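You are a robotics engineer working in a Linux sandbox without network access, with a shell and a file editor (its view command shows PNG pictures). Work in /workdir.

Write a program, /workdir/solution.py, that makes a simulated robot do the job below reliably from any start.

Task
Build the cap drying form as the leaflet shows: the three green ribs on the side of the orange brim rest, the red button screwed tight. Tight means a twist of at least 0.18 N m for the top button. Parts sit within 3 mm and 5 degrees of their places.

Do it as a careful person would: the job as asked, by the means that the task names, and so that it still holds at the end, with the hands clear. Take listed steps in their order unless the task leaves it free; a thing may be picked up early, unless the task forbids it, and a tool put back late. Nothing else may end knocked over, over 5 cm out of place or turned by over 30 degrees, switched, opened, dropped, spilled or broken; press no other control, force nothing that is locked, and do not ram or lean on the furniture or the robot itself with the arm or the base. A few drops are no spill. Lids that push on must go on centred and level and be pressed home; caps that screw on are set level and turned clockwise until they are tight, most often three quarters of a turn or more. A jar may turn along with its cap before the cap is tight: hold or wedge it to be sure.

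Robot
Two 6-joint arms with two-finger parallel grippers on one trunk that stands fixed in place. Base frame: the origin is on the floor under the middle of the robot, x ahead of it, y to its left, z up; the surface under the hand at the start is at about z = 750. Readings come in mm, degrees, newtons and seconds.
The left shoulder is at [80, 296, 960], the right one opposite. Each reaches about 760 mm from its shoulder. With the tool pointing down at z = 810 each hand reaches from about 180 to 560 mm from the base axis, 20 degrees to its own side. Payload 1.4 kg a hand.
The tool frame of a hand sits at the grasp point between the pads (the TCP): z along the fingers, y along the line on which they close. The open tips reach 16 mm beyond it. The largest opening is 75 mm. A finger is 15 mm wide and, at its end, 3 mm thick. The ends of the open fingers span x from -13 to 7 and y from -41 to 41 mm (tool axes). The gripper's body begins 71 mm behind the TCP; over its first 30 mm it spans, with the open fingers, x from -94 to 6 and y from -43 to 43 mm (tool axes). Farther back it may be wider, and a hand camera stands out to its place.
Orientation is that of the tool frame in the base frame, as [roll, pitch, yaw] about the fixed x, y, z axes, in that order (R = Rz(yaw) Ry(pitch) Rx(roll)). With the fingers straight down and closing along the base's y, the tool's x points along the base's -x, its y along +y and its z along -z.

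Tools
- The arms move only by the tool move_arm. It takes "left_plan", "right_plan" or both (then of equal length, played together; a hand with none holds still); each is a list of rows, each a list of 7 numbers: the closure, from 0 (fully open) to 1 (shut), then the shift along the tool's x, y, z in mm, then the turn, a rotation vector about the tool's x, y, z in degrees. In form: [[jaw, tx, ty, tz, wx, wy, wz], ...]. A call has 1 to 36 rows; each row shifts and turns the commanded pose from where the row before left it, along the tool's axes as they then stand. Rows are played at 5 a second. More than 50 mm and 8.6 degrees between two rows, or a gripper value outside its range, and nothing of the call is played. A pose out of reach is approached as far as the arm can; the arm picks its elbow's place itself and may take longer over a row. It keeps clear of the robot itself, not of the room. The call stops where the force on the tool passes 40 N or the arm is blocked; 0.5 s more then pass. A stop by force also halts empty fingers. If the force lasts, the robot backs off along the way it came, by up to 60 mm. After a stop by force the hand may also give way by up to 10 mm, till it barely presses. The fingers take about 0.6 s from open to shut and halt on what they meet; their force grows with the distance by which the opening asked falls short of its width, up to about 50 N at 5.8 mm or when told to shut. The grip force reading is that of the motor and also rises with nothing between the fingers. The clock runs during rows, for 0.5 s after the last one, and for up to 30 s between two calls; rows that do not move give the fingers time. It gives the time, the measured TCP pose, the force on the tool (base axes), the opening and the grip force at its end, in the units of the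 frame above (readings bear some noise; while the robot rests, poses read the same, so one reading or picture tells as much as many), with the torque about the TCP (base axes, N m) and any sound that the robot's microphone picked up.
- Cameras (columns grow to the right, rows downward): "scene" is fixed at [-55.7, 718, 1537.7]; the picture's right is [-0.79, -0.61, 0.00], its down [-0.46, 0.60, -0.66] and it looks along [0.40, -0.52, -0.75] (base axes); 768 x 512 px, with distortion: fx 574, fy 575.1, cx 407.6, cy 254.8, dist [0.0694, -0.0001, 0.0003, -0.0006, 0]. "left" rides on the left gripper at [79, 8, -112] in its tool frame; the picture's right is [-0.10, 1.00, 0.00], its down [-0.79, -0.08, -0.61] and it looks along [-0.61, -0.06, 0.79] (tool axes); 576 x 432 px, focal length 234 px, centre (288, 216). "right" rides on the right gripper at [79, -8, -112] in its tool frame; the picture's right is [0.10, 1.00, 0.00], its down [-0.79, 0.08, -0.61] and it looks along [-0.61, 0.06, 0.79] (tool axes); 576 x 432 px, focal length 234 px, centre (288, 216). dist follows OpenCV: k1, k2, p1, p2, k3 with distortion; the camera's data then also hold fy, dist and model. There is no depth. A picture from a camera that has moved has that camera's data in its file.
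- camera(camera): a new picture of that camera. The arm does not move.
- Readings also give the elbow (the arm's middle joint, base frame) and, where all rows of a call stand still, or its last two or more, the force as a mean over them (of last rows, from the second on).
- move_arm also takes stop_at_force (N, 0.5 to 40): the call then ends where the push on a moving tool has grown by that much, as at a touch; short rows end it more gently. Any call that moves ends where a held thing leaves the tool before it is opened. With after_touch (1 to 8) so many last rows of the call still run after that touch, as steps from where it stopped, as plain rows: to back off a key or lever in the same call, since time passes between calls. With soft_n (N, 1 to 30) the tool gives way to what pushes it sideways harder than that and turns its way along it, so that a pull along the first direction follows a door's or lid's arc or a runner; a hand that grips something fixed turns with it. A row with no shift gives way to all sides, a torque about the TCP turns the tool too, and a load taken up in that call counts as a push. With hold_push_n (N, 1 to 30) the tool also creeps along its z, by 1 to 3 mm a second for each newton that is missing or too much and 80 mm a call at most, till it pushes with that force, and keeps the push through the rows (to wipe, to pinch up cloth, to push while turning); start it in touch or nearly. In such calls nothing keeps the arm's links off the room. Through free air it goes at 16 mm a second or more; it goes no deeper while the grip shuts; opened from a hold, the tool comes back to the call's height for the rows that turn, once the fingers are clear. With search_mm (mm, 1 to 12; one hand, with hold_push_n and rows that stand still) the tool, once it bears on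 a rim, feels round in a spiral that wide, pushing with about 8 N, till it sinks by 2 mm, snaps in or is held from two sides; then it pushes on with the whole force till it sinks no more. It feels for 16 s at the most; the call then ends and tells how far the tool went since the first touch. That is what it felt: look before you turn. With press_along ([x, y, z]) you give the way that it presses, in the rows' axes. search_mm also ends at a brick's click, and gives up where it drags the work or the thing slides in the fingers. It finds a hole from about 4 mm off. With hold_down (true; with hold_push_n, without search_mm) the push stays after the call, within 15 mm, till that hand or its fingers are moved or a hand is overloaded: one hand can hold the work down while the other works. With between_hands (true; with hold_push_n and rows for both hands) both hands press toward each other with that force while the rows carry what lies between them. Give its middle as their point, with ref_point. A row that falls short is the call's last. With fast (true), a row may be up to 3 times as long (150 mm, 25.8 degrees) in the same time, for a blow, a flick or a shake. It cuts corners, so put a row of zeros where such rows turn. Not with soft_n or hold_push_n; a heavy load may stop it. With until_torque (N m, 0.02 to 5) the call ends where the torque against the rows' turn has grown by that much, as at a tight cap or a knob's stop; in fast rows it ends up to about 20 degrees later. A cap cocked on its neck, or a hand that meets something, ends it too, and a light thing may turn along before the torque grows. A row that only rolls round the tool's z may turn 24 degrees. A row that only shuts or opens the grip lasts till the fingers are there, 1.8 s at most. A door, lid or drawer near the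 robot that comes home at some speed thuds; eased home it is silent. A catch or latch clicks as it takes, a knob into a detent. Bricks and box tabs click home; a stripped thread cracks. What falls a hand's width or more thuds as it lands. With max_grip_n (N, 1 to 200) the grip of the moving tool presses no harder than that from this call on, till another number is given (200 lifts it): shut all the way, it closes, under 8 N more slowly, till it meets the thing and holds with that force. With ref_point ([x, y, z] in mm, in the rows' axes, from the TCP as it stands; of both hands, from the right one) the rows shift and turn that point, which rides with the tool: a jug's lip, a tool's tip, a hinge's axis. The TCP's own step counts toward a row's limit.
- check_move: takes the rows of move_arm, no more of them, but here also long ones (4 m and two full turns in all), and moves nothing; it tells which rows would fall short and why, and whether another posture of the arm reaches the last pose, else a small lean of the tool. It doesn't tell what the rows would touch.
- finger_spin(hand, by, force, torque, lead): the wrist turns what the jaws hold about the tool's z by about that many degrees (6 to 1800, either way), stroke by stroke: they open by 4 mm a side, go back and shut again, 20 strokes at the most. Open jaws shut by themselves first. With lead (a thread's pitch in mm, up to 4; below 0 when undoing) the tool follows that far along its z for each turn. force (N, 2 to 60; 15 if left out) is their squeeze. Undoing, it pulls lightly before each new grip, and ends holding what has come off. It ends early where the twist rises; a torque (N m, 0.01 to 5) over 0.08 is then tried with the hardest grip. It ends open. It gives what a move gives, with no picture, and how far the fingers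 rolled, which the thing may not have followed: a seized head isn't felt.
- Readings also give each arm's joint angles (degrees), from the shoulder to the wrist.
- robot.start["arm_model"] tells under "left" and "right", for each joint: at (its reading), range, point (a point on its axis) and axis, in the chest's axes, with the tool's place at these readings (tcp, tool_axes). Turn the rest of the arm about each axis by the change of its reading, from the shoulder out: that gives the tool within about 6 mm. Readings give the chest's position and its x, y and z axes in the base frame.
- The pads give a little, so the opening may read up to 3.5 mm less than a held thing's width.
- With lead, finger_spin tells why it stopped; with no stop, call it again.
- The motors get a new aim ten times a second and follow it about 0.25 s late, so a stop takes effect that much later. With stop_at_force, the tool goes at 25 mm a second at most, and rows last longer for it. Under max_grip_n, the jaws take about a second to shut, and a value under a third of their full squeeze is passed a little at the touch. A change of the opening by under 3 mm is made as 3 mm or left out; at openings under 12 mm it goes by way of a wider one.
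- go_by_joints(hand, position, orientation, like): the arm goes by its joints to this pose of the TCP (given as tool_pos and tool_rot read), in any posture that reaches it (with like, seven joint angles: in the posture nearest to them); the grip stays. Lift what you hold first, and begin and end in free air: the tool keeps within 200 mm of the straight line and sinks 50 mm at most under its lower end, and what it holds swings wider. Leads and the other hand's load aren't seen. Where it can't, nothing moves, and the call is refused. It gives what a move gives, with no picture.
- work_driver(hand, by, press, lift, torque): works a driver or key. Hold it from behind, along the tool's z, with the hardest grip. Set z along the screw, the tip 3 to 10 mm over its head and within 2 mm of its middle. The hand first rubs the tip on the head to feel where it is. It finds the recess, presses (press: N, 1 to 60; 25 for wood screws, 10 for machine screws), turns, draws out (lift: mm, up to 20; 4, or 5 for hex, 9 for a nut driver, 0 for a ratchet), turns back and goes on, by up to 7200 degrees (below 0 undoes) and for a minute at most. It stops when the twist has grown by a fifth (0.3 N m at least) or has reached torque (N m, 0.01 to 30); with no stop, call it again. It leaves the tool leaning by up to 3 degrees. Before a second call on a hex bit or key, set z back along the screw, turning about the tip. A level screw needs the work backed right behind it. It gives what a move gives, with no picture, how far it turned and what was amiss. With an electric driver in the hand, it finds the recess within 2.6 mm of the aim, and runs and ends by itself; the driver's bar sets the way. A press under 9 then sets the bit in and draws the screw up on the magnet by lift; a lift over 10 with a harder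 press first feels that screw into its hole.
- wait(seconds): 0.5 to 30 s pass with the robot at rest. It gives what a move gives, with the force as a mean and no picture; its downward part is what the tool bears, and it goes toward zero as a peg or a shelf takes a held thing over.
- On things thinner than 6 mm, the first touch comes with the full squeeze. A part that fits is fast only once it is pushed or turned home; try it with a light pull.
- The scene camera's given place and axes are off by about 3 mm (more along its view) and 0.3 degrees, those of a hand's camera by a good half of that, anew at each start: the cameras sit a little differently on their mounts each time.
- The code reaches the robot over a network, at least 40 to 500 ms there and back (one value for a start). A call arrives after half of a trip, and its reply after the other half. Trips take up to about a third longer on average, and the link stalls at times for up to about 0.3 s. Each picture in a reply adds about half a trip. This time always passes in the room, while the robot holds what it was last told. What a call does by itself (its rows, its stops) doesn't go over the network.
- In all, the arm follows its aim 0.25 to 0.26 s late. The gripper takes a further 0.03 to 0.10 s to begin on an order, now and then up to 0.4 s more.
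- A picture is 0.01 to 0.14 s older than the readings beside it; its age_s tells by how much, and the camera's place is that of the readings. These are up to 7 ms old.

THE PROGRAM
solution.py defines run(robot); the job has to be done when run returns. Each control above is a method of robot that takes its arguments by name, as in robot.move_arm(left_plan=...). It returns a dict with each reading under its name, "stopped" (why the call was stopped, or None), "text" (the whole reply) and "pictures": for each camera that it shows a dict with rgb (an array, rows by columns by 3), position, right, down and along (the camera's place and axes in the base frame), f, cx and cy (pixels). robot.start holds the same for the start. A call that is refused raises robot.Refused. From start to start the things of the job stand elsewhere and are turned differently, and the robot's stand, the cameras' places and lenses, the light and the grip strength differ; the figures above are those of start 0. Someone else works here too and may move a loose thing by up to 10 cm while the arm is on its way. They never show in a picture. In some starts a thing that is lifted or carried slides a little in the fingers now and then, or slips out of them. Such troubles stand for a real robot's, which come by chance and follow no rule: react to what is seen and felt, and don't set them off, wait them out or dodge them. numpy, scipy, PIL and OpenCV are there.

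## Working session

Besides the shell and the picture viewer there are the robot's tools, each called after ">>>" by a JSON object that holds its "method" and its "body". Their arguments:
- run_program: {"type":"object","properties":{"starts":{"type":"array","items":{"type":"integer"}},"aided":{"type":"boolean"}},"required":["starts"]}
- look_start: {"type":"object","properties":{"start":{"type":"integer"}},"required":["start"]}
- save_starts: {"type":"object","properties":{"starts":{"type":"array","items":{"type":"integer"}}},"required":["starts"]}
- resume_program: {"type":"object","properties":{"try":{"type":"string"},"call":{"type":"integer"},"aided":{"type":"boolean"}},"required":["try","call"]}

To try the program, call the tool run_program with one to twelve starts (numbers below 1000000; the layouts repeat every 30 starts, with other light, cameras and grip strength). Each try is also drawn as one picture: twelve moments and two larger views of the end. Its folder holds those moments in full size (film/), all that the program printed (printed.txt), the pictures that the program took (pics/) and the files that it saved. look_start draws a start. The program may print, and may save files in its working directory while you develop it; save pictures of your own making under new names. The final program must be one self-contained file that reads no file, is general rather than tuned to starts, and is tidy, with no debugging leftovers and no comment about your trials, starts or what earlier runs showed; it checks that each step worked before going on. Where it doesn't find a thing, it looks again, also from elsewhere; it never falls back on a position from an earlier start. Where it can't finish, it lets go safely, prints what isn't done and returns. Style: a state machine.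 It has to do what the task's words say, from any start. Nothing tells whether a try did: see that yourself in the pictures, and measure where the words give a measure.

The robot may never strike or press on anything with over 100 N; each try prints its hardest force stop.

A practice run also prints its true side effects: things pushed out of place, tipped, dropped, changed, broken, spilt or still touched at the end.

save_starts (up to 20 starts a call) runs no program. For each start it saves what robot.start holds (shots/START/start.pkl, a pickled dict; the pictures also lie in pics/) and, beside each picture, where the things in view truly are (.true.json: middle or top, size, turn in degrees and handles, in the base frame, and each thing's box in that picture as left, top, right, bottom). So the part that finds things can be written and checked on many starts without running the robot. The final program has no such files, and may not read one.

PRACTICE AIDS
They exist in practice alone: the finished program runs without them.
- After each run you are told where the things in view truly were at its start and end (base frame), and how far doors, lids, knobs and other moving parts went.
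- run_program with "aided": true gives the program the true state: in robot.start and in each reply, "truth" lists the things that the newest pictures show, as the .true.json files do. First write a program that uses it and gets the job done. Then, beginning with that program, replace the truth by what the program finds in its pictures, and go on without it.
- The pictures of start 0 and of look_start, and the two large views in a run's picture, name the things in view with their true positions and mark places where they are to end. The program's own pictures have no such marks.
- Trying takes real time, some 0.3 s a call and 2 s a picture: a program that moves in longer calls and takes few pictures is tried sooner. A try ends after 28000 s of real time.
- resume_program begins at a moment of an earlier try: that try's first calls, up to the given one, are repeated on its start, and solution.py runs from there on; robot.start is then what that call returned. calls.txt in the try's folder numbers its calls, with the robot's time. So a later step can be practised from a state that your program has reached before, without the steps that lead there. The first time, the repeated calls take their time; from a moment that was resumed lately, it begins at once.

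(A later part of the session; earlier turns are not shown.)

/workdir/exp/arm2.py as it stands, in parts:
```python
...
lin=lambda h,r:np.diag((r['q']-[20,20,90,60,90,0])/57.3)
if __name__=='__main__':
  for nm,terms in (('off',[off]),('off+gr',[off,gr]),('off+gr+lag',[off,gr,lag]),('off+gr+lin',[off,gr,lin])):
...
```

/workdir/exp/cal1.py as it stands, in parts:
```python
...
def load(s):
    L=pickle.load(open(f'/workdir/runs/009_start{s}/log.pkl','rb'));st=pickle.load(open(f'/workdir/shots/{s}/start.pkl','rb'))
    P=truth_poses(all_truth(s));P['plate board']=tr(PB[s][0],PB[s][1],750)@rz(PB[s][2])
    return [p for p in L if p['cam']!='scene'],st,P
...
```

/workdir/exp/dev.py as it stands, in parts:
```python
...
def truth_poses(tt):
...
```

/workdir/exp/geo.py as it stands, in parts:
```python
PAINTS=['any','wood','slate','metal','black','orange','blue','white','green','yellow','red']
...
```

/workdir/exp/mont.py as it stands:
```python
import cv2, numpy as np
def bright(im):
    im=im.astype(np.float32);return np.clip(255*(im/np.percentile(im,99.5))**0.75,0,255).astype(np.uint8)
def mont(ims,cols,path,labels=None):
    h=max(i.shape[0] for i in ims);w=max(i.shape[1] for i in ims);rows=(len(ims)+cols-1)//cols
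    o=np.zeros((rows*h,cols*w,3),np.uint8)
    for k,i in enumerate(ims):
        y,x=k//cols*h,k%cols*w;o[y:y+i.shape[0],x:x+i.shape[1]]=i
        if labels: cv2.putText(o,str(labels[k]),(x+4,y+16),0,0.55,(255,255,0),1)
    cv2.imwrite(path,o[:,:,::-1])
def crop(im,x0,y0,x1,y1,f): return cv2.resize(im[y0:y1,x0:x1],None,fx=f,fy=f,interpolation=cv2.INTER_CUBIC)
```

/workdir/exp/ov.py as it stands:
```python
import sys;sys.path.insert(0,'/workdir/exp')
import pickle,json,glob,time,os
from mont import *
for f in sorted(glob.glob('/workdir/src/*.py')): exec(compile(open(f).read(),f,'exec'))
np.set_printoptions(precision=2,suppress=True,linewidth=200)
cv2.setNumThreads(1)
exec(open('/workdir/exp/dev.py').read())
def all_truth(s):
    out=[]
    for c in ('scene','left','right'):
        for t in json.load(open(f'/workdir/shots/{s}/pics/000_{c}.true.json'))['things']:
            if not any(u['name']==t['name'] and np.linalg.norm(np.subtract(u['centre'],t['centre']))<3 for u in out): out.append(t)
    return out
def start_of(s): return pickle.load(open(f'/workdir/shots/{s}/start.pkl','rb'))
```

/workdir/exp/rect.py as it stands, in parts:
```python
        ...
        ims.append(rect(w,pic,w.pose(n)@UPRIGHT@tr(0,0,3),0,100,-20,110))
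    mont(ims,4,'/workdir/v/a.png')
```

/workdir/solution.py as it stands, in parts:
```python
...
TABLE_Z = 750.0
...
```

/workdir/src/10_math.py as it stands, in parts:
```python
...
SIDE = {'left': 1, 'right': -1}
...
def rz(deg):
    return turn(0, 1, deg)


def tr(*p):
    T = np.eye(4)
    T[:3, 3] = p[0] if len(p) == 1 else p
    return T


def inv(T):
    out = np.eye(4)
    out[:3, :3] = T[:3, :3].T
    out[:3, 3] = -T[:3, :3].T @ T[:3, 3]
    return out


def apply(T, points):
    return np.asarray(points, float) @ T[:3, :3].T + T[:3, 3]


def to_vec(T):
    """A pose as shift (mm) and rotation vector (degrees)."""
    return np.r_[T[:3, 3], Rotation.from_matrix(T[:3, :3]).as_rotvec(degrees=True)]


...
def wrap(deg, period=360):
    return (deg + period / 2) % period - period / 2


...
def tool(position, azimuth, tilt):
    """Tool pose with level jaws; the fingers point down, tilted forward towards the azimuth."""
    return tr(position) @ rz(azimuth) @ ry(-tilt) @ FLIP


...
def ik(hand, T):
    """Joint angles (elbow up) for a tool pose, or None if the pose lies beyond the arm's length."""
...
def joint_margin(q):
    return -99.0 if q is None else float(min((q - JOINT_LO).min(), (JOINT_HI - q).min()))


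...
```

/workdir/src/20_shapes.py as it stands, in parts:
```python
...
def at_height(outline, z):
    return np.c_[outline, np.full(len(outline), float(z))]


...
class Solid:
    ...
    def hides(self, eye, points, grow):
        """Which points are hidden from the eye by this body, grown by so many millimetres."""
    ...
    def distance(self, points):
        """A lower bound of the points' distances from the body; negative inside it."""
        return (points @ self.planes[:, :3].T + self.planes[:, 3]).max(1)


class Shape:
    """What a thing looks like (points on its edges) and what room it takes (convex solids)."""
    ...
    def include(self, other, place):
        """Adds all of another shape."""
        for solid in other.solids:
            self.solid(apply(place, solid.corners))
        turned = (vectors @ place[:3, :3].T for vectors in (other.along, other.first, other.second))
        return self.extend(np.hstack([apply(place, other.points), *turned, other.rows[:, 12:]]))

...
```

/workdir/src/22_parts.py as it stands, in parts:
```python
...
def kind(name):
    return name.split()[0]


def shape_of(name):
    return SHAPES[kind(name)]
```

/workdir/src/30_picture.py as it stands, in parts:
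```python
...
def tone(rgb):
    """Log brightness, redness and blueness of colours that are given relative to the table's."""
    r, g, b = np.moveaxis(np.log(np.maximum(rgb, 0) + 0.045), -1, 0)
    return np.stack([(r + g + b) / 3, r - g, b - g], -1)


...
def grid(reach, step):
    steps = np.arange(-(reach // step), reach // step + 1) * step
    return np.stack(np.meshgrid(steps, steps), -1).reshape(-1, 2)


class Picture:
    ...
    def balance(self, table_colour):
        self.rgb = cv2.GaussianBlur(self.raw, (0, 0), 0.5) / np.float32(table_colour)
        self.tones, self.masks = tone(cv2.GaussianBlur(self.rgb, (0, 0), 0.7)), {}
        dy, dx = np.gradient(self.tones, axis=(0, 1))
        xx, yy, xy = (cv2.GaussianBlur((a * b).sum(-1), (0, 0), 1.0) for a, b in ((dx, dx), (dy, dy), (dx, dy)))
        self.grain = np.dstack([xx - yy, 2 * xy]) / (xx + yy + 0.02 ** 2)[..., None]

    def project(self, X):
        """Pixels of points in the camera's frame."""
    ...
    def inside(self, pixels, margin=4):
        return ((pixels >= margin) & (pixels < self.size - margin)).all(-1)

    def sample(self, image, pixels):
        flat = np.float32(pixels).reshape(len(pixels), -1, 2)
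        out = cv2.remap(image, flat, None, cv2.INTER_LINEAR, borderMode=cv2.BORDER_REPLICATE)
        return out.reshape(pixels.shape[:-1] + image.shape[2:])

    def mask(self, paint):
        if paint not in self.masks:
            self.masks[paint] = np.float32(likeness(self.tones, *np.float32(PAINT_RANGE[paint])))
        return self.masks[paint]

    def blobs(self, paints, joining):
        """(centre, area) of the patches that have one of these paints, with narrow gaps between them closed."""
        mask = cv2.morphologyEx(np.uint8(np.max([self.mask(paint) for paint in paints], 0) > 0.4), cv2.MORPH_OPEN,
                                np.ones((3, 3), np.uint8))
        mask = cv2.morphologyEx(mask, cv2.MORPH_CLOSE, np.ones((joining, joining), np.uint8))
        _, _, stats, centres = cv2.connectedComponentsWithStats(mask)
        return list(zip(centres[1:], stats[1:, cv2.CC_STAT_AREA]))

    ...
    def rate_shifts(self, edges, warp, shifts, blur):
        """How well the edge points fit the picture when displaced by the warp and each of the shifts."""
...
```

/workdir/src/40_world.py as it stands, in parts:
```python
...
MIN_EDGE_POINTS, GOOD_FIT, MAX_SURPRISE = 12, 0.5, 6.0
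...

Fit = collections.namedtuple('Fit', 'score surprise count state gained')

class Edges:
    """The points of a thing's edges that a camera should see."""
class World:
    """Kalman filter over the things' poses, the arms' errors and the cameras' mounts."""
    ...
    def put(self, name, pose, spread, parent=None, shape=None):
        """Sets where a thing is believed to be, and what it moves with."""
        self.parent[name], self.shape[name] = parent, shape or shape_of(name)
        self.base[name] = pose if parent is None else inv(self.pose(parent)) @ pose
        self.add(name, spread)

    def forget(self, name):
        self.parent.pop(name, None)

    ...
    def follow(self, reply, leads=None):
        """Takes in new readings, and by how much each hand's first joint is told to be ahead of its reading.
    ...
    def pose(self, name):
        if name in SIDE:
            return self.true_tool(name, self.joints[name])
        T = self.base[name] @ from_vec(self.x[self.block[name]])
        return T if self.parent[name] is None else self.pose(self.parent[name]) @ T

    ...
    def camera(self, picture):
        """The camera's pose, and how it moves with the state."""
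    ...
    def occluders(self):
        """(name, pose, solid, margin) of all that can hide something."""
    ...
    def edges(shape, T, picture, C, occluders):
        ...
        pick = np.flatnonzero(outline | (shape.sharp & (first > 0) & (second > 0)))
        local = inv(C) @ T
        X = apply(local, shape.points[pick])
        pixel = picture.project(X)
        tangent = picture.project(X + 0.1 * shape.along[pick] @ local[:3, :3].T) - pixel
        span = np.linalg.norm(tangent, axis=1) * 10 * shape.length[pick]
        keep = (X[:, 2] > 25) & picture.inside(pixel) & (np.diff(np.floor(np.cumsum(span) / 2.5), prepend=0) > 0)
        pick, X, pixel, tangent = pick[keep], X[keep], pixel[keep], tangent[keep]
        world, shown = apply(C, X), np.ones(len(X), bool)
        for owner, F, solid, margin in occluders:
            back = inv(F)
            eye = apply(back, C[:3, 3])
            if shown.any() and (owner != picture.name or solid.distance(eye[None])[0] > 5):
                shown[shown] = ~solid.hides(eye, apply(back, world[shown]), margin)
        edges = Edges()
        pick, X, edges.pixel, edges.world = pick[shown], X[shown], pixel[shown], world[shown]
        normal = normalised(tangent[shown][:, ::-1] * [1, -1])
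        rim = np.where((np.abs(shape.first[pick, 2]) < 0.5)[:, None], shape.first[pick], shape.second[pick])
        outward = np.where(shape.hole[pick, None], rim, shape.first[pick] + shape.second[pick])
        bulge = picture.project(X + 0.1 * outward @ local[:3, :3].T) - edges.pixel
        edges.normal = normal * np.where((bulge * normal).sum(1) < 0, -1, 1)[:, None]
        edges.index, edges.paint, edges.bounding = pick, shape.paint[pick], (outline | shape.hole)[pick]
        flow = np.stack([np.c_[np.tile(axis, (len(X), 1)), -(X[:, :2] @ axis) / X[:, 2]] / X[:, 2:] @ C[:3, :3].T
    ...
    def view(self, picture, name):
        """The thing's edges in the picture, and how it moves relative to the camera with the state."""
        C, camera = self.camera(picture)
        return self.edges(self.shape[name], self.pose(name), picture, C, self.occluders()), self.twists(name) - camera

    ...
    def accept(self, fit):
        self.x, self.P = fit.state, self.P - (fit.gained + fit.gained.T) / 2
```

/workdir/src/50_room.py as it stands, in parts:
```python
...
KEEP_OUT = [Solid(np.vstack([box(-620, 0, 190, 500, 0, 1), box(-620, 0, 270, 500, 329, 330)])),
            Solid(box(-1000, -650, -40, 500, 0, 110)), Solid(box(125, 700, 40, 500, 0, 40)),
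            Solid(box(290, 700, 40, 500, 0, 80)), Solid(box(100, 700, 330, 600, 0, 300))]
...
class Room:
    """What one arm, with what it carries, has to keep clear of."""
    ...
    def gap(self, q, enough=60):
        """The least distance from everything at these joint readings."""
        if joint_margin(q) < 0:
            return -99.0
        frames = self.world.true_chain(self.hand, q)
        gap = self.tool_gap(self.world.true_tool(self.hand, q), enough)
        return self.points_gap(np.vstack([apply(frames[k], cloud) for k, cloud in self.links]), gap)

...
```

```bash
cd /workdir; cat > src/55_eyes.py <<'E'

# ---------------------------------------------------------------- looking and finding

FIND_FIT = 0.62
WORK_AREA = np.array([[150, -450], [820, 760]])
TABLE_POINTS = at_height(grid(420, 20) * [0.45, 1] + [440, 130], TABLE_Z)
PERIOD = {'foot': 0, 'sleeve': 0, 'collar': 0, 'disc': 0, 'button': 0, 'plate': 90}


def turns(name, step):
    """Turns about a thing's z that give all the ways in which it can look different."""
    return [rz(angle) for angle in np.arange(0, PERIOD.get(kind(name), 360) or 1, step)]


class Eyes:
    def __init__(self, robot, world):
        self.robot, self.world = robot, world
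        self.table_samples = collections.defaultdict(list)

    def picture(self, camera, data=None):
        picture = Picture(camera, data or self.robot.camera(camera=camera)['pictures'][camera])
        samples = self.table_samples[camera]
        if sum(map(len, samples)) < 3000:
            samples.append(self.table_in(picture))
        colours = np.vstack(samples)
        picture.balance(np.median(colours if len(colours) else picture.raw.reshape(-1, 3), 0))
        return picture

    def table_in(self, picture):
        """Colours of the bare table: the bluer, middling bright part of what is seen at its level."""
        C = self.world.camera(picture)[0]
        X = apply(inv(C), TABLE_POINTS)
        pixels = picture.project(X)
        shown = (X[:, 2] > 50) & picture.inside(pixels, 30)
        shown[shown] = visible(picture, C, TABLE_POINTS[shown], self.world.occluders())
        if shown.sum() < 40:
            return np.zeros((0, 3))
        colours = picture.sample(picture.raw, pixels[shown][:, None])[:, 0]
        tones = tone(colours / 90)
        middle = np.median(tones[:, 0])
        blueness = np.where(np.abs(tones[:, 0] - middle) < 0.5, tones[:, 2] - tones[:, 1], -9)
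        return colours[blueness > np.percentile(blueness, 85) - 0.12]

    def update(self, picture, names):
        """Fits the named things to the picture. Returns the fits; None for what is out of view."""
        fits = {}
        for name in names:
            fits[name] = self.world.fit(picture, name)
            if fits[name] and fits[name].score >= GOOD_FIT:
                self.world.accept(fits[name])
        return fits

    def look(self, camera, names):
        return self.update(self.picture(camera), names)

    def seeds(self, picture, C, shape, height):
        """Places on the table where the picture shows about the right amount of the shape's paints."""
        corners = np.vstack([solid.corners for solid in shape.solids])
        size = math.sqrt(np.ptp(corners[:, 0]) * np.ptp(corners[:, 1]))
        paints = [paint for paint in np.unique(shape.paint) if PAINTS[paint] != 'metal']
        found = []
        for pixel, area in picture.blobs(paints, 3 if size < 80 else 15):
            point = self.on_level(picture, C, pixel, height)
            share = area / (size * picture.focal[0] / np.linalg.norm(point - C[:3, 3])) ** 2
            if 0.06 < share < 4 and self.in_work_area(point):
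                found.append((abs(math.log(share / 0.8)), point))
        return [point for _, point in sorted(found, key=lambda seed: seed[0])[:4]]

    @staticmethod
    def on_level(picture, C, pixel, height):
        ray = C[:3, :3] @ picture.ray(pixel)
        return C[:3, 3] + ray * (height - C[2, 3]) / min(ray[2], -0.01)

    def in_work_area(self, point):
        if not ((point[:2] > WORK_AREA[0]) & (point[:2] < WORK_AREA[1])).all():
            return False
        return 'board' not in self.world.parent or all(
            solid.distance(apply(inv(self.world.pose('board')), [point]))[0] > -10 for solid in KEEP_OUT)

    def search(self, picture, name, rests, spread, shape=None, thorough=False):
        """Looks for a thing anywhere in the picture, lying in one of these poses but for a shift along the table."""
        world, shape = self.world, shape or shape_of(name)
        world.forget(name)
        C, others = world.camera(picture)[0], world.occluders()
        middle = shape.points[shape.paint != PAINTS.index('metal')].mean(0)
        height = apply(rests[0], middle)[2]
        seeds = self.seeds(picture, C, shape, height)
        if thorough:
            points = [self.on_level(picture, C, pixel, height) for pixel in grid(400, 44) + picture.centre
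                      if picture.inside(pixel, 20)]
            seeds += [point for point in points if self.in_work_area(point)]
        shifts, guesses = grid(24, 3.0), []
        for seed, rest in itertools.product(seeds, rests):
            T = tr(*(seed - apply(rest, middle))[:2], 0) @ rest
            edges = world.edges(shape, T, picture, C, [(name, T, solid, -0.4) for solid in shape.solids])
            if len(edges.index) >= MIN_EDGE_POINTS:
                scores = picture.rate_shifts(edges, 0, shifts, 2.5)
                pixel = picture.project(apply(inv(C), seed)) + shifts[scores.argmax()]
                T = tr(self.on_level(picture, C, pixel, height) - seed) @ T
                if all(solid.distance(apply(inv(F) @ T, [middle]))[0] > 0 for _, F, solid, _ in others):
                    guesses.append((scores.max(), T))
        fits = []
        for _, T in sorted(guesses, key=lambda guess: -guess[0])[:5]:
            world.put(name, T, spread, shape=shape)
            whole = len(world.edges(shape, T, picture, C, [(name, T, solid, -0.4) for solid in shape.solids]).index)
            fit = world.fit(picture, name, near=True)
            if fit and fit.count > 0.55 * whole and picture.inside(picture.project(apply(inv(C) @ T, middle)), 25):
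                fits.append((fit, T))
        world.forget(name)
        fit, T = max(fits, key=lambda entry: entry[0].score - 0.005 * entry[0].surprise ** 2, default=(None, None))
        if fit is None or fit.score < FIND_FIT:
            return None
        world.put(name, T, spread, shape=shape)
        world.accept(fit)
        return fit

E
python3 - <<'E'
p='/workdir/src/40_world.py';s=open(p).read()
a=s.index("        world, shown = apply(C, X), np.ones(len(X), bool)");b=s.index("        edges = Edges()")
s=s[:a]+'''        world = apply(C, X)
        shown = visible(picture, C, world, occluders)
'''+s[b:]
s=s.replace('''Fit = collections''','''def visible(picture, C, points, occluders):
    shown = np.ones(len(points), bool)
    for owner, F, solid, margin in occluders:
        back = inv(F)
        eye = apply(back, C[:3, 3])
        if shown.any() and (owner != picture.name or solid.distance(eye[None])[0] > 5):
            shown[shown] = ~solid.hides(eye, apply(back, points[shown]), margin)
    return shown


Fit = collections''')
open(p,'w').write(s)
E
cat > exp/t4.py <<'E'
exec(open('/workdir/exp/ov.py').read())
R=pickle.load(open('/workdir/exp/cal1.pkl','rb'))
def rack():
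    s=Shape()
    for n,H in zip(RIBS,HOLDERS): s.include(shape_of(n),H)
    return s
RACK=rack()
def one(s):
    L=[p for p in pickle.load(open(f'/workdir/runs/009_start{s}/log.pkl','rb')) if p['cam']!='scene'];st=start_of(s);P=truth_poses(all_truth(s))
    out=[]
    for i,p in enumerate(L):
        if p['tag']!='far' or p['pic']['position'][2]<1020: continue
        w=World(st);w.follow(p['r']);e=Eyes(None,w);pic=e.picture(p['cam'],p['pic']);line=f"{s} {i} {p['cam'][0]} z{pic.given[2,3]:.0f} tc{np.median(np.vstack(e.table_samples[p['cam']]),0)/R[s][i]['tc']} "
        for n in ['board','foot','plate','brim','sleeve','collar','disc','button']:
            t=time.time()
            if n=='board': f=e.search(pic,n,[tr(0,0,TABLE_Z)@T for T in turns(n,8)],[30,30,1,.3,.3,6],RACK)
            else: f=e.search(pic,n,[tr(0,0,TABLE_Z if n=='foot' else BOARD_Z)@T for T in turns(n,9)],[30,30,1,.3,.3,6])
            Ct=R[s][i]['C'];px=pic.project(apply(inv(Ct),P[n][:3,3]+[0,0,10]));inview=pic.inside(px,30) and apply(inv(Ct),P[n][:3,3])[2]>0
            if f:
                d=to_vec(inv(inv(Ct)@P[n])@inv(w.camera(pic)[0])@w.pose(n));per=PERIOD.get(n,360)
                bad=np.linalg.norm(d[:2])>15 or (per and abs(wrap(d[5],per))>6)
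                line+=f"{n[:3]}{f.score:.2f}"+(f"!{np.linalg.norm(d[:2]):.0f}/{wrap(d[5],per or 1):.0f}" if bad else '')+' '
            elif inview: line+=n[:3]+'-- '
        out.append(line)
    return out
from multiprocessing import Pool
t=time.time()
with Pool(2) as pool:
    for o in pool.map(one,[int(a) for a in sys.argv[1:]]): print('\n'.join(o))
print(time.time()-t)
E
export OMP_NUM_THREADS=1 OPENBLAS_NUM_THREADS=1; python3 exp/t4.py 1 12
```

```text
1 0 l z1035 tc[1.05 1.05 1.05] boa-- foo-- pla-- bri0.84 sle-- col-- dis-- but-- 
1 1 l z1100 tc[1.07 1.06 1.06] boa-- foo0.90 pla-- bri-- sle-- col-- dis-- but-- 
1 2 l z1078 tc[1.01 1.01 1.01] boa-- foo-- pla-- bri-- sle-- col0.88 dis0.70 but-- 
1 9 l z1028 tc[0.93 0.93 0.92] boa0.71 foo-- pla-- sle0.84 col0.94 dis0.79 but-- 
1 24 l z1031 tc[0.75 0.77 0.76] boa0.80 foo0.74 sle-- col0.96 dis-- but0.98 
1 28 l z1073 tc[1.02 1.01 1.  ] boa-- foo-- pla-- sle-- col0.96 dis0.96 but0.92 
1 38 l z1065 tc[0.87 0.9  0.89] boa-- foo0.84 sle0.82 col0.88 dis0.92 but0.83 
1 39 l z1060 tc[1.06 1.05 1.05] foo0.87 pla-- sle-- dis-- but-- 
1 40 l z1101 tc[0.89 0.9  0.9 ] boa0.82 sle0.97 col0.98 dis0.89 but-- 
1 42 l z1051 tc[1.03 1.04 1.04] boa-- foo-- pla-- bri0.86 sle-- col-- dis-- but-- 
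1 43 l z1069 tc[1.09 1.08 1.07] boa-- foo0.83 pla-- sle-- col0.97 dis0.90 but-- 
1 62 r z1059 tc[0.93 0.94 0.93] foo0.88 pla-- bri-- sle0.96 dis-- but0.93 
1 64 r z1026 tc[0.93 0.94 0.95] boa-- foo-- pla-- bri0.82 sle-- col0.98 dis-- but0.98 
1 65 r z1057 tc[0.81 0.83 0.82] boa0.82 foo-- pla-- bri0.80 sle-- col0.98 dis-- but0.97 
1 78 r z1060 tc[0.94 0.96 0.95] foo0.73 pla-- bri0.65!309/-179 
1 80 r z1042 tc[0.93 0.94 0.94] boa-- foo-- pla-- sle0.97 col0.97 dis-- but0.98 
1 84 r z1097 tc[0.92 0.94 0.94] boa0.68!44/-0 foo-- pla-- bri0.76 sle-- col0.96 dis0.69 but0.96 
1 99 r z1080 tc[0.82 0.84 0.84] boa0.83 foo-- pla-- bri0.83 sle-- col0.98 dis-- but0.95 
1 103 r z1024 tc[0.89 0.91 0.91] boa0.82 foo-- pla-- bri-- sle-- col0.91 dis-- but0.97 
1 105 r z1026 tc[0.52 0.61 0.57] boa0.81 foo-- pla-- bri-- sle-- col0.98 dis-- but0.95 
1 115 r z1068 tc[1.   0.98 0.96] foo0.73 sle-- col0.95 dis0.87 but0.96 
12 1 l z1058 tc[0.94 0.94 0.93] pla-- col0.98 
12 2 l z1108 tc[0.8 0.8 0.8] boa0.78 foo0.87 pla-- sle0.89 col0.98 dis0.64 but-- 
12 6 l z1092 tc[0.95 0.95 0.96] boa-- foo-- pla-- bri0.85 sle-- col-- dis-- but-- 
12 7 l z1082 tc[0.99 0.98 1.  ] boa-- foo-- pla-- bri0.82 sle0.68 col0.95 dis0.73 but0.98 
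12 8 l z1118 tc[0.8  0.81 0.82] boa-- foo-- pla-- bri0.86 sle0.74 col0.95 dis-- but-- 
12 19 l z1104 tc[0.87 0.88 0.89] boa-- foo0.86 pla-- bri0.83 sle-- col0.94 dis-- but-- 
12 20 l z1054 tc[0.8  0.81 0.82] boa-- foo-- sle0.72 col0.96 dis0.95 but0.99 
12 21 l z1078 tc[0.85 0.87 0.87] boa-- foo0.83 sle0.98 col0.97 dis-- but0.98 
12 23 l z1112 tc[0.86 0.86 0.86] boa0.73 foo-- pla-- bri0.88 sle0.98 col0.98 dis0.90 but-- 
12 27 l z1024 tc[1.09 1.09 1.07] sle0.93 col0.96 dis0.90 but0.99 
12 29 l z1027 tc[0.8  0.81 0.82] boa-- sle0.96 col0.97 dis0.96 but0.98 
12 38 l z1073 tc[0.91 0.91 0.92] boa-- foo-- pla-- bri0.90 sle-- col-- dis-- but-- 
12 43 l z1024 tc[0.77 0.78 0.79] boa0.81 sle0.98 col0.96 dis0.96 but0.98 
12 46 l z1097 tc[0.89 0.9  0.89] boa0.80 foo-- pla-- bri0.91 sle-- col-- dis-- but-- 
12 47 l z1108 tc[0.91 0.89 0.9 ] boa-- foo-- pla-- bri0.91 sle-- col-- dis-- but-- 
12 48 l z1034 tc[0.85 0.86 0.85] sle0.96 col0.96 dis0.92 but0.96 
12 58 r z1081 tc[1.11 1.13 1.14] sle-- col0.95 dis0.70 but0.96 
12 66 r z1034 tc[1.15 1.18 1.21] foo-- pla-- bri-- 
12 68 r z1094 tc[0.67 0.7  0.71] boa0.79 foo-- pla-- bri0.70 sle0.85 col0.93 dis0.86 but0.97 
12 81 r z1071 tc[0.66 0.71 0.71] boa0.80 foo0.84 bri-- 
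12 97 r z1029 tc[1.07 1.09 1.12] boa-- foo-- pla-- bri-- sle-- 
12 99 r z1056 tc[0.98 1.01 1.03] foo-- pla-- bri-- 
12 101 r z1060 tc[0.86 0.89 0.91] boa0.81 foo-- pla-- bri-- sle0.90 col-- dis0.88 but0.98 
12 106 r z1042 tc[1.08 1.13 1.15] boa0.79 foo-- pla-- bri-- sle0.83 col0.94 dis0.82 but0.94 
42.69787335395813
```

```bash
cd /workdir; export OMP_NUM_THREADS=1 OPENBLAS_NUM_THREADS=1; cat > exp/t5.py <<'E'
exec(open('/workdir/exp/ov.py').read())
R=pickle.load(open('/workdir/exp/cal1.pkl','rb'))
ims=[]
for s,i in ((1,0),(1,42),(12,6),(12,46),(12,68),(1,105)):
    L=[p for p in pickle.load(open(f'/workdir/runs/009_start{s}/log.pkl','rb')) if p['cam']!='scene'];p=L[i]
    w=World(start_of(s));w.follow(p['r']);e=Eyes(None,w);pic=e.picture(p['cam'],p['pic'])
    im=np.clip(pic.raw*1.4,0,255).astype(np.uint8)
    for paint,col in (('white',(255,0,0)),('slate',(0,255,255))):
        cs,_=cv2.findContours(np.uint8(pic.mask(PAINTS.index(paint))>.4),cv2.RETR_LIST,cv2.CHAIN_APPROX_NONE);cv2.drawContours(im,[c for c in cs if len(c)>30],-1,col,1)
    ims.append(cv2.resize(im,None,fx=.75,fy=.75,interpolation=cv2.INTER_AREA))
mont(ims,3,'/workdir/v/a.png')
E
python3 exp/t5.py
```

```text
(no output)
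```

View /workdir/v/a.png

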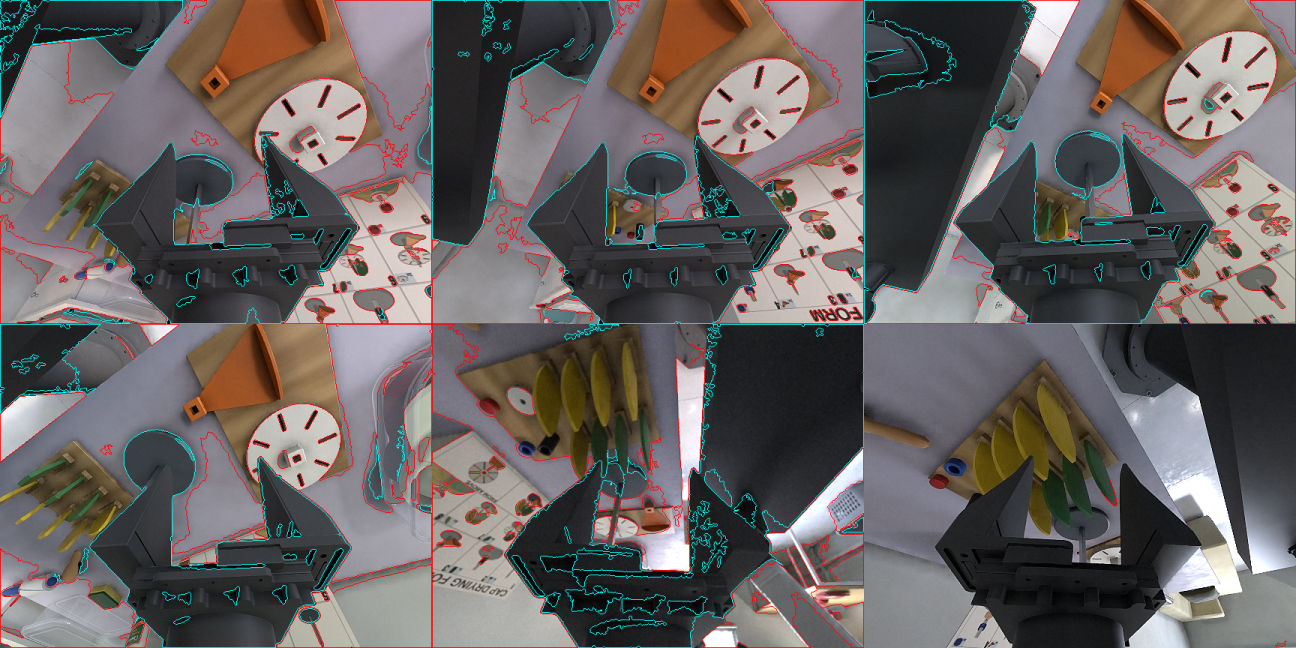

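```bash
cd /workdir; export OMP_NUM_THREADS=1 OPENBLAS_NUM_THREADS=1; python3 - <<'E'
p='/workdir/src/55_eyes.py';s=open(p).read()
a=s.index("    def search(")
s=s[:a]+'''    def search(self, picture, name, rests, spread, shape=None):
        """Looks for a thing anywhere in the picture, lying in one of these poses but for a shift along the table.
        Returns the fit if it is found."""
        world, shape = self.world, shape or shape_of(name)
        world.forget(name)
        C, others = world.camera(picture)[0], world.occluders()
        middle = shape.points[shape.paint != PAINTS.index('metal')].mean(0)
        height, shifts = apply(rests[0], middle)[2], grid(24, 3.0)

        def own_edges(T):
            return world.edges(shape, T, picture, C, [(name, T, solid, -0.4) for solid in shape.solids])

        def guesses(seeds, poses):
            found = []
            for seed, rest in itertools.product(seeds, poses):
                edges = own_edges(tr(*(seed - apply(rest, middle))[:2], 0) @ rest)
                if len(edges.index) >= MIN_EDGE_POINTS:
                    scores = picture.rate_shifts(edges, 0, shifts, 2.5)
                    pixel = picture.project(apply(inv(C), seed)) + shifts[scores.argmax()]
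                    point = self.on_level(picture, C, pixel, height)
                    if picture.inside(pixel, 25) and self.in_work_area(point) and all(
                            solid.distance(apply(inv(F), [point]))[0] > 0 for _, F, solid, _ in others):
                        found.append((scores.max(), point, tr(*(point - apply(rest, middle))[:2], 0) @ rest))
            return sorted(found, key=lambda guess: -guess[0])

        seeds = self.seeds(picture, C, shape, height)
        if PAINTS[shape.paint[0]] in DULL_PAINTS:
            points = np.array([self.on_level(picture, C, pixel, height) for pixel in grid(400, 44) + picture.centre
                               if picture.inside(pixel, 20)])
            points = [point for point in points[visible(picture, C, points, others)] if self.in_work_area(point)]
            seeds += [point for _, point, _ in guesses(points, rests[::len(rests) // 3 + 1])[:4]]
        fits, tried = [], []
        for _, _, T in guesses(seeds, rests):
            if len(tried) < 6 and all(np.abs(to_vec(inv(T) @ other)).max() > 7 for other in tried):
                tried.append(T)
                world.put(name, T, spread, shape=shape)
                fit = world.fit(picture, name, near=True)
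                if fit and fit.count > 0.55 * len(own_edges(T).index):
                    fits.append((fit, T))
        world.forget(name)
        fit, T = max(fits, key=lambda entry: entry[0].score - 0.005 * entry[0].surprise ** 2, default=(None, None))
        if fit is None or fit.score < FIND_FIT:
            return None
        world.put(name, T, spread, shape=shape)
        world.accept(fit)
        return fit

'''
s=s.replace("FIND_FIT = 0.62\n","FIND_FIT = 0.62\nDULL_PAINTS = ('slate', 'black', 'white')\n")
open(p,'w').write(s)
E
sed -i "s/inview=pic.inside(px,30) and/inview=pic.inside(px,30) and px[1]<215 and/" exp/t4.py; python3 exp/t4.py 1 12
```

```text
1 0 l z1035 tc[1.05 1.05 1.05] pla0.87 bri0.84 
1 1 l z1100 tc[1.07 1.06 1.06] foo0.90 pla0.88 bri-- dis0.89 
1 2 l z1078 tc[1.01 1.01 1.01] boa-- foo0.91 pla0.91 bri-- col0.87 dis0.85 
1 9 l z1028 tc[0.93 0.93 0.92] boa0.71 foo0.88 pla0.92 sle0.84 col0.92 dis0.92 
1 24 l z1031 tc[0.75 0.77 0.76] boa0.80 foo0.76 col0.96 dis-- but0.98 
1 28 l z1073 tc[1.02 1.01 1.  ] boa-- foo0.80 pla0.91 col0.97 dis0.91 but0.87 
1 38 l z1065 tc[0.87 0.9  0.89] boa-- foo0.84 sle0.82 col0.88 dis0.92 but0.83 
1 39 l z1060 tc[1.06 1.05 1.05] foo0.87 pla0.94 sle0.88 dis0.92 
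1 40 l z1101 tc[0.89 0.9  0.9 ] boa0.82 sle0.97 col0.98 dis0.89 but-- 
1 42 l z1051 tc[1.03 1.04 1.04] foo0.93 pla0.88 bri0.87 dis0.84 
1 43 l z1069 tc[1.09 1.08 1.07] boa-- foo0.83 pla0.92 sle-- col0.97 dis0.91 
1 62 r z1059 tc[0.93 0.94 0.93] foo0.79 pla-- bri0.85 sle0.95 dis-- but0.93 
1 64 r z1026 tc[0.93 0.94 0.95] boa-- bri0.82 sle-- col0.98 dis-- but0.98 
1 65 r z1057 tc[0.81 0.83 0.82] boa0.82 bri0.80 sle-- col0.98 dis-- but0.97 
1 78 r z1060 tc[0.94 0.96 0.95] foo0.73 pla-- bri0.65!309/-179 
1 80 r z1042 tc[0.93 0.94 0.94] boa-- foo-- pla0.69 sle0.97 col0.97 dis-- but0.98 
1 84 r z1097 tc[0.92 0.94 0.94] boa0.68!44/-0 bri0.76 sle0.96 col0.96 dis0.68 but0.96 
1 99 r z1080 tc[0.82 0.84 0.84] boa0.83 bri0.83 col0.98 but0.95 
1 103 r z1024 tc[0.89 0.91 0.91] boa0.82 foo0.84 bri-- sle0.89 col0.92 dis-- but0.97 
1 105 r z1026 tc[0.52 0.61 0.57] boa0.81 col0.98 but0.95 
1 115 r z1068 tc[1.   0.98 0.96] foo0.89 sle0.96 col0.95 dis0.91 but0.97 
12 1 l z1058 tc[0.94 0.94 0.93] pla0.92 col0.98 
12 2 l z1108 tc[0.8 0.8 0.8] boa0.78 foo0.87 pla0.85 sle0.89 col0.98 dis0.64 but-- 
12 6 l z1092 tc[0.95 0.95 0.96] foo0.89 pla0.92 bri0.85 
12 7 l z1082 tc[0.99 0.98 1.  ] boa-- foo0.91 bri0.80 sle0.74 col0.98 dis0.74 but0.98 
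12 8 l z1118 tc[0.8  0.81 0.82] boa-- foo0.88 pla0.87 bri0.86 sle0.75 col0.95 dis-- 
12 19 l z1104 tc[0.87 0.88 0.89] boa-- foo0.86 pla0.88 bri0.83 sle-- col0.94 dis-- but-- 
12 20 l z1054 tc[0.8  0.81 0.82] boa-- foo0.90 sle0.72 col0.95 dis0.96 but0.99 
12 21 l z1078 tc[0.85 0.87 0.87] boa-- foo0.78 sle0.98 col0.97 dis-- but0.97 
12 23 l z1112 tc[0.86 0.86 0.86] boa0.73 foo0.88 pla0.86 bri0.89 sle0.97 col0.98 dis0.91 but-- 
12 27 l z1024 tc[1.09 1.09 1.07] sle0.93 col0.96 dis0.64 but0.99 
12 29 l z1027 tc[0.8  0.81 0.82] boa-- sle0.96 col0.97 dis0.96 but0.98 
12 38 l z1073 tc[0.91 0.91 0.92] foo0.86 pla0.89 bri0.88 
12 43 l z1024 tc[0.77 0.78 0.79] boa0.81 sle0.98 col0.96 dis0.96 but0.98 
12 46 l z1097 tc[0.89 0.9  0.89] boa0.80 foo-- pla0.87 bri0.91 
12 47 l z1108 tc[0.91 0.89 0.9 ] foo0.87 pla0.91 bri0.91 
12 48 l z1034 tc[0.85 0.86 0.85] sle0.95 col0.96 dis0.93 but0.96 
12 58 r z1081 tc[1.11 1.13 1.14] sle0.96 col0.95 dis-- but0.98 
12 66 r z1034 tc[1.15 1.18 1.21] foo0.74 
12 68 r z1094 tc[0.67 0.7  0.71] boa0.79 foo0.80 bri0.68 sle0.84 col0.93 dis0.86 but0.95 
12 81 r z1071 tc[0.66 0.71 0.71] boa0.80 foo0.84 
12 97 r z1029 tc[1.07 1.09 1.12] boa-- sle0.86 
12 99 r z1056 tc[0.98 1.01 1.03] foo0.74!19/-0 
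12 101 r z1060 tc[0.86 0.89 0.91] boa0.81 sle0.90 dis0.88 but0.98 
12 106 r z1042 tc[1.08 1.13 1.15] boa0.79 foo0.71 sle0.85 col0.93 dis0.81 but0.94 
71.55418133735657
```

```bash
cd /workdir; export OMP_NUM_THREADS=1 OPENBLAS_NUM_THREADS=1; cat > exp/bf.py <<'E'
exec(open('/workdir/exp/ov.py').read())
def fake_world(s):
    st=start_of(s);w=World(st);P=truth_poses(all_truth(s))
    for h in SIDE: w.joints[h]=ik(h,tool([250,430*SIDE[h],1050],30*SIDE[h],30));w.x[w.block[h+' arm']]=0
    for n,T in P.items(): w.put(n,T,[1]*6)
    return w,P
def strain(room,T,need=3.5):
    q=ik(room.hand,T)
    if joint_margin(q)<5 or q[2]<33 or abs(q[4]-90)>70: return np.inf
    g=room.gap(q,20)
    return np.inf if g<need else 10/g+10/joint_margin(q)+15/(q[2]-26)
GR=[tool([x,0,z],az,t) for az in (0,180) for t in (-20,-10,0,10,20,30,40) for x,z in ((54,62),(48,74))]
def one(s):
    w,P=fake_world(s);out=[]
    B=P['board'];rooms={h:Room(w,h,width=22) for h in SIDE}
    pick={h:np.array([[strain(rooms[h],P[n]@g)+strain(rooms[h],tr(0,0,40)@P[n]@g) for g in GR] for n in RIBS]) for h in SIDE}
    line=f"{s} B{B[0,3]:.0f},{B[1,3]:.0f} pickL{np.isfinite(pick['left']).any(1).sum()} R{np.isfinite(pick['right']).any(1).sum()}"
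    for n in('brim','plate','sleeve','collar'): w.forget(n)
    for dx,dy in ((-120,195),(-120,265),(-60,230)):
        p=apply(B,[-dy,dx,0]);p[0]=max(p[0],300)
        F=tr(p);w.put('foot',F,[1]*6);w.put('plate',F@tr(0,0,104),[1]*6)
        S=[F@tr(0,0,116)@rz(a) for a in np.arange(0,360,22.5)]
        rooms={h:Room(w,h,width=15) for h in SIDE}
        place={h:np.array([[strain(rooms[h],T@g)+strain(rooms[h],tr(0,0,25)@T@g) for g in GR] for T in S]) for h in SIDE}
        d={h:np.isfinite(pick[h][:,None]+place[h][None]).any(2) for h in SIDE}
        re=np.isfinite(place['left'][:,None]+place['left'][None]).any(2)
        ch=''.join('B' if l and r else 'R' if r else 'L' if l else '.' for l,r in zip(d['left'].all(0),d['right'].all(0)))
        reach=(d['right'].all(0)[:,None]&re).any(0)
        line+=f" | {p[0]:.0f},{p[1]:.0f} {ch} {''.join(map(str,(d['left']|d['right']).sum(0)))} rel{reach.sum()}"
    return line
if __name__=='__main__':
    from multiprocessing import Pool
    with Pool(2) as pool: print('\n'.join(pool.map(one,[0,1,2,3,4,5,6,8,9,10,12,13,14,18,22,23,26])))
E
time python3 exp/bf.py
```

```text
0 B422,36 pickL8 R8 | 300,229 LLLLL....RBBBBLL 8888871118888888 rel16 | 300,299 LLLLLL.....BLLLL 8888886111788888 rel16 | 358,265 LLLLLL....RBLLLL 8888881111888888 rel16
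1 B460,-170 pickL6 R8 | 340,25 ......RRRRRRRRRR 7776448888888888 rel16 | 340,95 ........RRRRRR.. 7776220088888855 rel16 | 400,60 .......RRRRRRR.. 7774200888888855 rel16
2 B527,-158 pickL4 R8 | 414,41 .......RRRRRRR.. 4440000888888844 rel16 | 416,111 ........RRRRR... 4442000088888444 rel16 | 475,74 ........RRRRR... 4440000088888444 rel14
3 B360,-120 pickL8 R8 | 300,75 LLLL..R.RRBBBBBB 8888108488888888 rel16 | 300,145 LLLL....RRBBBBLL 8888500088888888 rel16 | 300,110 LLLL....RRBBBBLL 8888300088888888 rel16
4 B460,-120 pickL7 R8 | 340,75 ........RRRRRR.. 7776000688888877 rel16 | 340,145 ........RRRRRR.. 7777200088888877 rel16 | 400,110 ........RRRRRR.. 7776200088888877 rel16
5 B484,48 pickL8 R8 | 374,249 LLLLL.....RBLLLL 8888874444888888 rel16 | 378,319 LLLLLL.....LLLLL 8888885444488888 rel0 | 436,280 LLLLLL.....LLLLL 8888883333488888 rel0
6 B410,-170 pickL7 R8 | 300,25 ......RRRRRRRRRR 8887448888888888 rel16 | 300,95 ........RRRRRRR. 8887131088888888 rel16 | 350,60 .......RRRRRRR.. 8884130888888878 rel16
8 B460,-19 pickL8 R8 | 340,176 LLLL.....RBBBBLL 8888710008888888 rel16 | 340,246 LLLLL.....RBBLLL 8888860000888888 rel16 | 400,211 LLLLL....RRBBLLL 8888850008888888 rel16
9 B510,-170 pickL4 R8 | 390,25 .......RRRRRRR.. 7773370888888847 rel16 | 390,95 ........RRRRRR.. 4442000088888844 rel16 | 450,60 ........RRRRR... 4440000088888444 rel15
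10 B460,-20 pickL8 R8 | 340,175 LLLL.....RBBBBLL 8888710008888888 rel16 | 340,245 LLLLL.....RBBLLL 8888860000888888 rel16 | 400,210 LLLLL....RRBBLLL 8888850008888888 rel16
12 B411,39 pickL8 R8 | 300,230 LLLLLL...RBBBBLL 8888880008888888 rel16 | 300,300 LLLLLL....LBLLLL 8888886000888888 rel16 | 343,267 LLLLLL....BBBLLL 8888880000888888 rel16
13 B459,26 pickL8 R8 | 342,223 LLLLL....RRBBLLL 8888862228888888 rel16 | 343,293 LLLLLL.....BLLLL 8888885222588888 rel16 | 403,257 LLLLL.....RBLLLL 8888872000888888 rel16
14 B410,-120 pickL8 R8 | 300,75 LLL...R.RRBBBBBB 8887008588888888 rel16 | 300,145 LLLL....RRRBBBLL 8888300088888888 rel16 | 350,110 LLL.....RRRBBBLL 8887200088888888 rel16
18 B460,31 pickL8 R8 | 340,226 LLLLL....RRBBLLL 8888862228888888 rel16 | 340,296 LLLLLL.....BLLLL 8888885222588888 rel16 | 400,261 LLLLL......BLLLL 8888872000588888 rel16
22 B360,-120 pickL8 R8 | 300,75 LLLL..R.RRBBBBBB 8888108488888888 rel16 | 300,145 LLLL....RRBBBBLL 8888500088888888 rel16 | 300,110 LLLL....RRBBBBLL 8888300088888888 rel16
23 B413,36 pickL8 R8 | 303,237 LLLLLL...RBBBBLL 8888882228888888 rel16 | 307,307 LLLLLLL....BLLLL 8888888222688888 rel16 | 365,268 LLLLLL....BBLLLL 8888882222888888 rel16
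26 B404,-18 pickL8 R8 | 300,181 LLLLL....RBBBBLL 8888820008888888 rel16 | 300,251 LLLLLL....BBBLLL 8888882002888888 rel16 | 352,214 LLLLL....RBBBLLL 8888870008888888 rel16
real	0m12.760s
user	0m21.713s
sys	0m0.170s
```

```bash
cd /workdir; grep -h -o "out of reach.\{0,200\}" runs/*/printed.txt runs/*/calls.txt | head -3; sed -n 1,6p runs/009_start1/calls.txt | cut -c1-300; python3 - <<'E'
import pickle
L=pickle.load(open('/workdir/runs/009_start1/log.pkl','rb'));print(L[3]['r']['text']);print(pickle.load(open('/workdir/shots/1/start.pkl','rb')).keys())
import numpy as np
print(np.array([pickle.load(open(f'/workdir/shots/{s}/start.pkl','rb'))['left_tool_pos']+pickle.load(open(f'/workdir/shots/{s}/start.pkl','rb'))['right_tool_pos'] for s in range(0,30,3)]).round())
E
```

```text
1 0.8 s go_by_joints
2 1.7 s go_by_joints
3 4.7 s move_arm
4 6.9 s move_arm
5 7.1 s camera
6 10.1 s move_arm
clock: 13.6
left_tool_pos: [448.9, 340.5, 999.2]
left_tool_rot: [179.8, 19.9, 142.3]
left_force: [-2.0, -0.2, -0.5]
left_torque: [0.03, 0.0, -0.01]
left_gripper_width: 75.0
left_finger_force: 0.1
left_joint angles: [-7.5, 20.3, 0.0, 75.6, 69.7, 76.2, -43.4]
left_elbow: [171.1, 314.1, 1208.1]
right_tool_pos: [249.3, -427.8, 1050.1]
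right_tool_rot: [-179.8, 29.3, 149.8]
right_force: [-0.2, -0.3, -0.2]
right_torque: [0.0, 0.02, -0.03]
right_gripper_width: 75.0
right_finger_force: 0.1
right_joint angles: [-34.8, -24.5, 0.0, 109.5, 65.8, 87.9, -4.0]
right_elbow: [-13.1, -249.1, 1199.9]
left joints allow a turn about the tool's z of: [70.0, -170.0]
chest position: [0.1, -0.1, 960.3]
chest axes: [[1.0, 0.0, 0.0], [0.0, 1.0, 0.0], [0.0, 0.0, 1.0]]
dict_keys(['stopped', 'text', 'clock', 'left_tool_pos', 'left_tool_rot', 'left_force', 'left_torque', 'left_gripper_width', 'left_finger_force', 'left_joint angles', 'left_elbow', 'right_tool_pos', 'right_tool_rot', 'right_force', 'right_torque', 'right_gripper_width', 'right_finger_force', 'right_joint angles', 'right_elbow', 'chest position', 'chest axes', 'pictures', 'arm_model'])
[[ 320.  237. 1016.  270.  -38.  984.]
 [ 262.   77.  983.  292. -162.  982.]
 [ 316.  111.  983.  291. -165.  983.]
 [ 272.   42.  983.  237. -496.  981.]
 [ 341.  324.  982.  272.  -28.  984.]
 [ 291.  169.  982.  284. -430.  980.]
 [ 337.  296.  981.  296. -399.  979.]
 [ 270.   48.  982.  232. -497.  980.]
 [ 273.   37.  983.  288. -169. 1007.]
 [ 312.  115.  983.  293. -158.  982.]]
```

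```bash
cd /workdir; export OMP_NUM_THREADS=1 OPENBLAS_NUM_THREADS=1; sed -n '/^class R/,$p' exp/base.py | head -40; cat > exp/t6.py <<'E'
exec(open('/workdir/exp/ov.py').read())
for s in (1,4):
    L=pickle.load(open(f'/workdir/runs/008_start{s}/log.pkl','rb'))
    if isinstance(L,dict): print(L.keys());break
    print(type(L[5]),L[5].keys() if isinstance(L[5],dict) else [type(x) for x in L[5]])
E
python3 exp/t6.py
```

```text
class R:
    def __init__(s,robot):
        s.rb=robot;s.r=robot.start;s.cmd={h:pose(s.r,h) for h in SIDE};s.jaw={h:0. for h in SIDE};s.log=[];s.pics=[]
    def T(s,h): return pose(s.r,h)
    def q(s,h): return np.array(s.r[h+'_joint angles'])[[0,1,3,4,5,6]]
    def play(s,h,poses,jaw=None,**k):
        if jaw is not None: s.jaw[h]=jaw
        rows=[];c=s.cmd[h]
        for P in poses:
            rows.append([s.jaw[h]]+[float(x) for x in vec6(inv(c)@P)]);c=P
        for i in range(0,len(rows),36):
            s.r=s.rb.move_arm(**{h+'_plan':rows[i:i+36]},**k)
            if s.r['stopped']:
                print('STOP',s.r['stopped']);c=s.T(h);break
        s.cmd[h]=c
        s.log.append((h,c,{k:v for k,v in s.r.items() if k not in('pictures','truth')}))
        return s.r
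    def line(s,h,T,step=30,turn=7,**k):
        A=s.cmd[h];w=rvec(inv(A)@T);n=int(max(1,np.ceil(np.linalg.norm(T[:3,3]-A[:3,3])/step),np.ceil(np.linalg.norm(w)/turn)))
        ps=[]
        for i in range(1,n+1):
            P=A@mat6(np.r_[0,0,0,w*i/n]);P[:3,3]=A[:3,3]+(T[:3,3]-A[:3,3])*i/n;ps.append(P)
        bad=[i for i,P in enumerate(ps) if not ok(ik(h,P))]
        if bad: print('UNREACHABLE',h,bad,n,ik(h,ps[bad[-1]]))
        return s.play(h,ps,**k)
    def grip(s,h,jaw,n=2,**k): return s.play(h,[s.cmd[h]]*n,jaw=jaw,**k)
    def sync(s,h):
        T=s.cmd[h]
        s.r=s.rb.go_by_joints(hand=h,position=T[:3,3].tolist(),orientation=Rot.from_matrix(T[:3,:3]).as_euler('xyz',degrees=True).tolist())
    def pic(s,c,tag=''):
        r=s.rb.camera(camera=c);p=r['pictures'][c]
        s.pics.append(dict(cam=c,tag=tag,pic=p,truth=r.get('truth'),r={k:v for k,v in s.r.items() if k not in('pictures','truth')}));s.truth=r.get('truth');return p
    def save(s): pickle.dump(dict(log=s.log,pics=s.pics),open('log.pkl','wb'))
def find(truth,name,i=0): return [t for t in truth if t['name']==name][i]
def camT(p):
    T=np.eye(4);T[:3,0]=p['right'];T[:3,1]=p['down'];T[:3,2]=p['along'];T[:3,3]=p['position']
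    u,_,v=np.linalg.svd(T[:3,:3]);T[:3,:3]=u@v;return T
def proj(p,P,C=None):
    C=camT(p) if C is None else C
    X=(np.asarray(P,float)-C[:3,3])@C[:3,:3];x=X[...,0]/X[...,2];y=X[...,1]/X[...,2]
dict_keys(['log', 'pics'])
```

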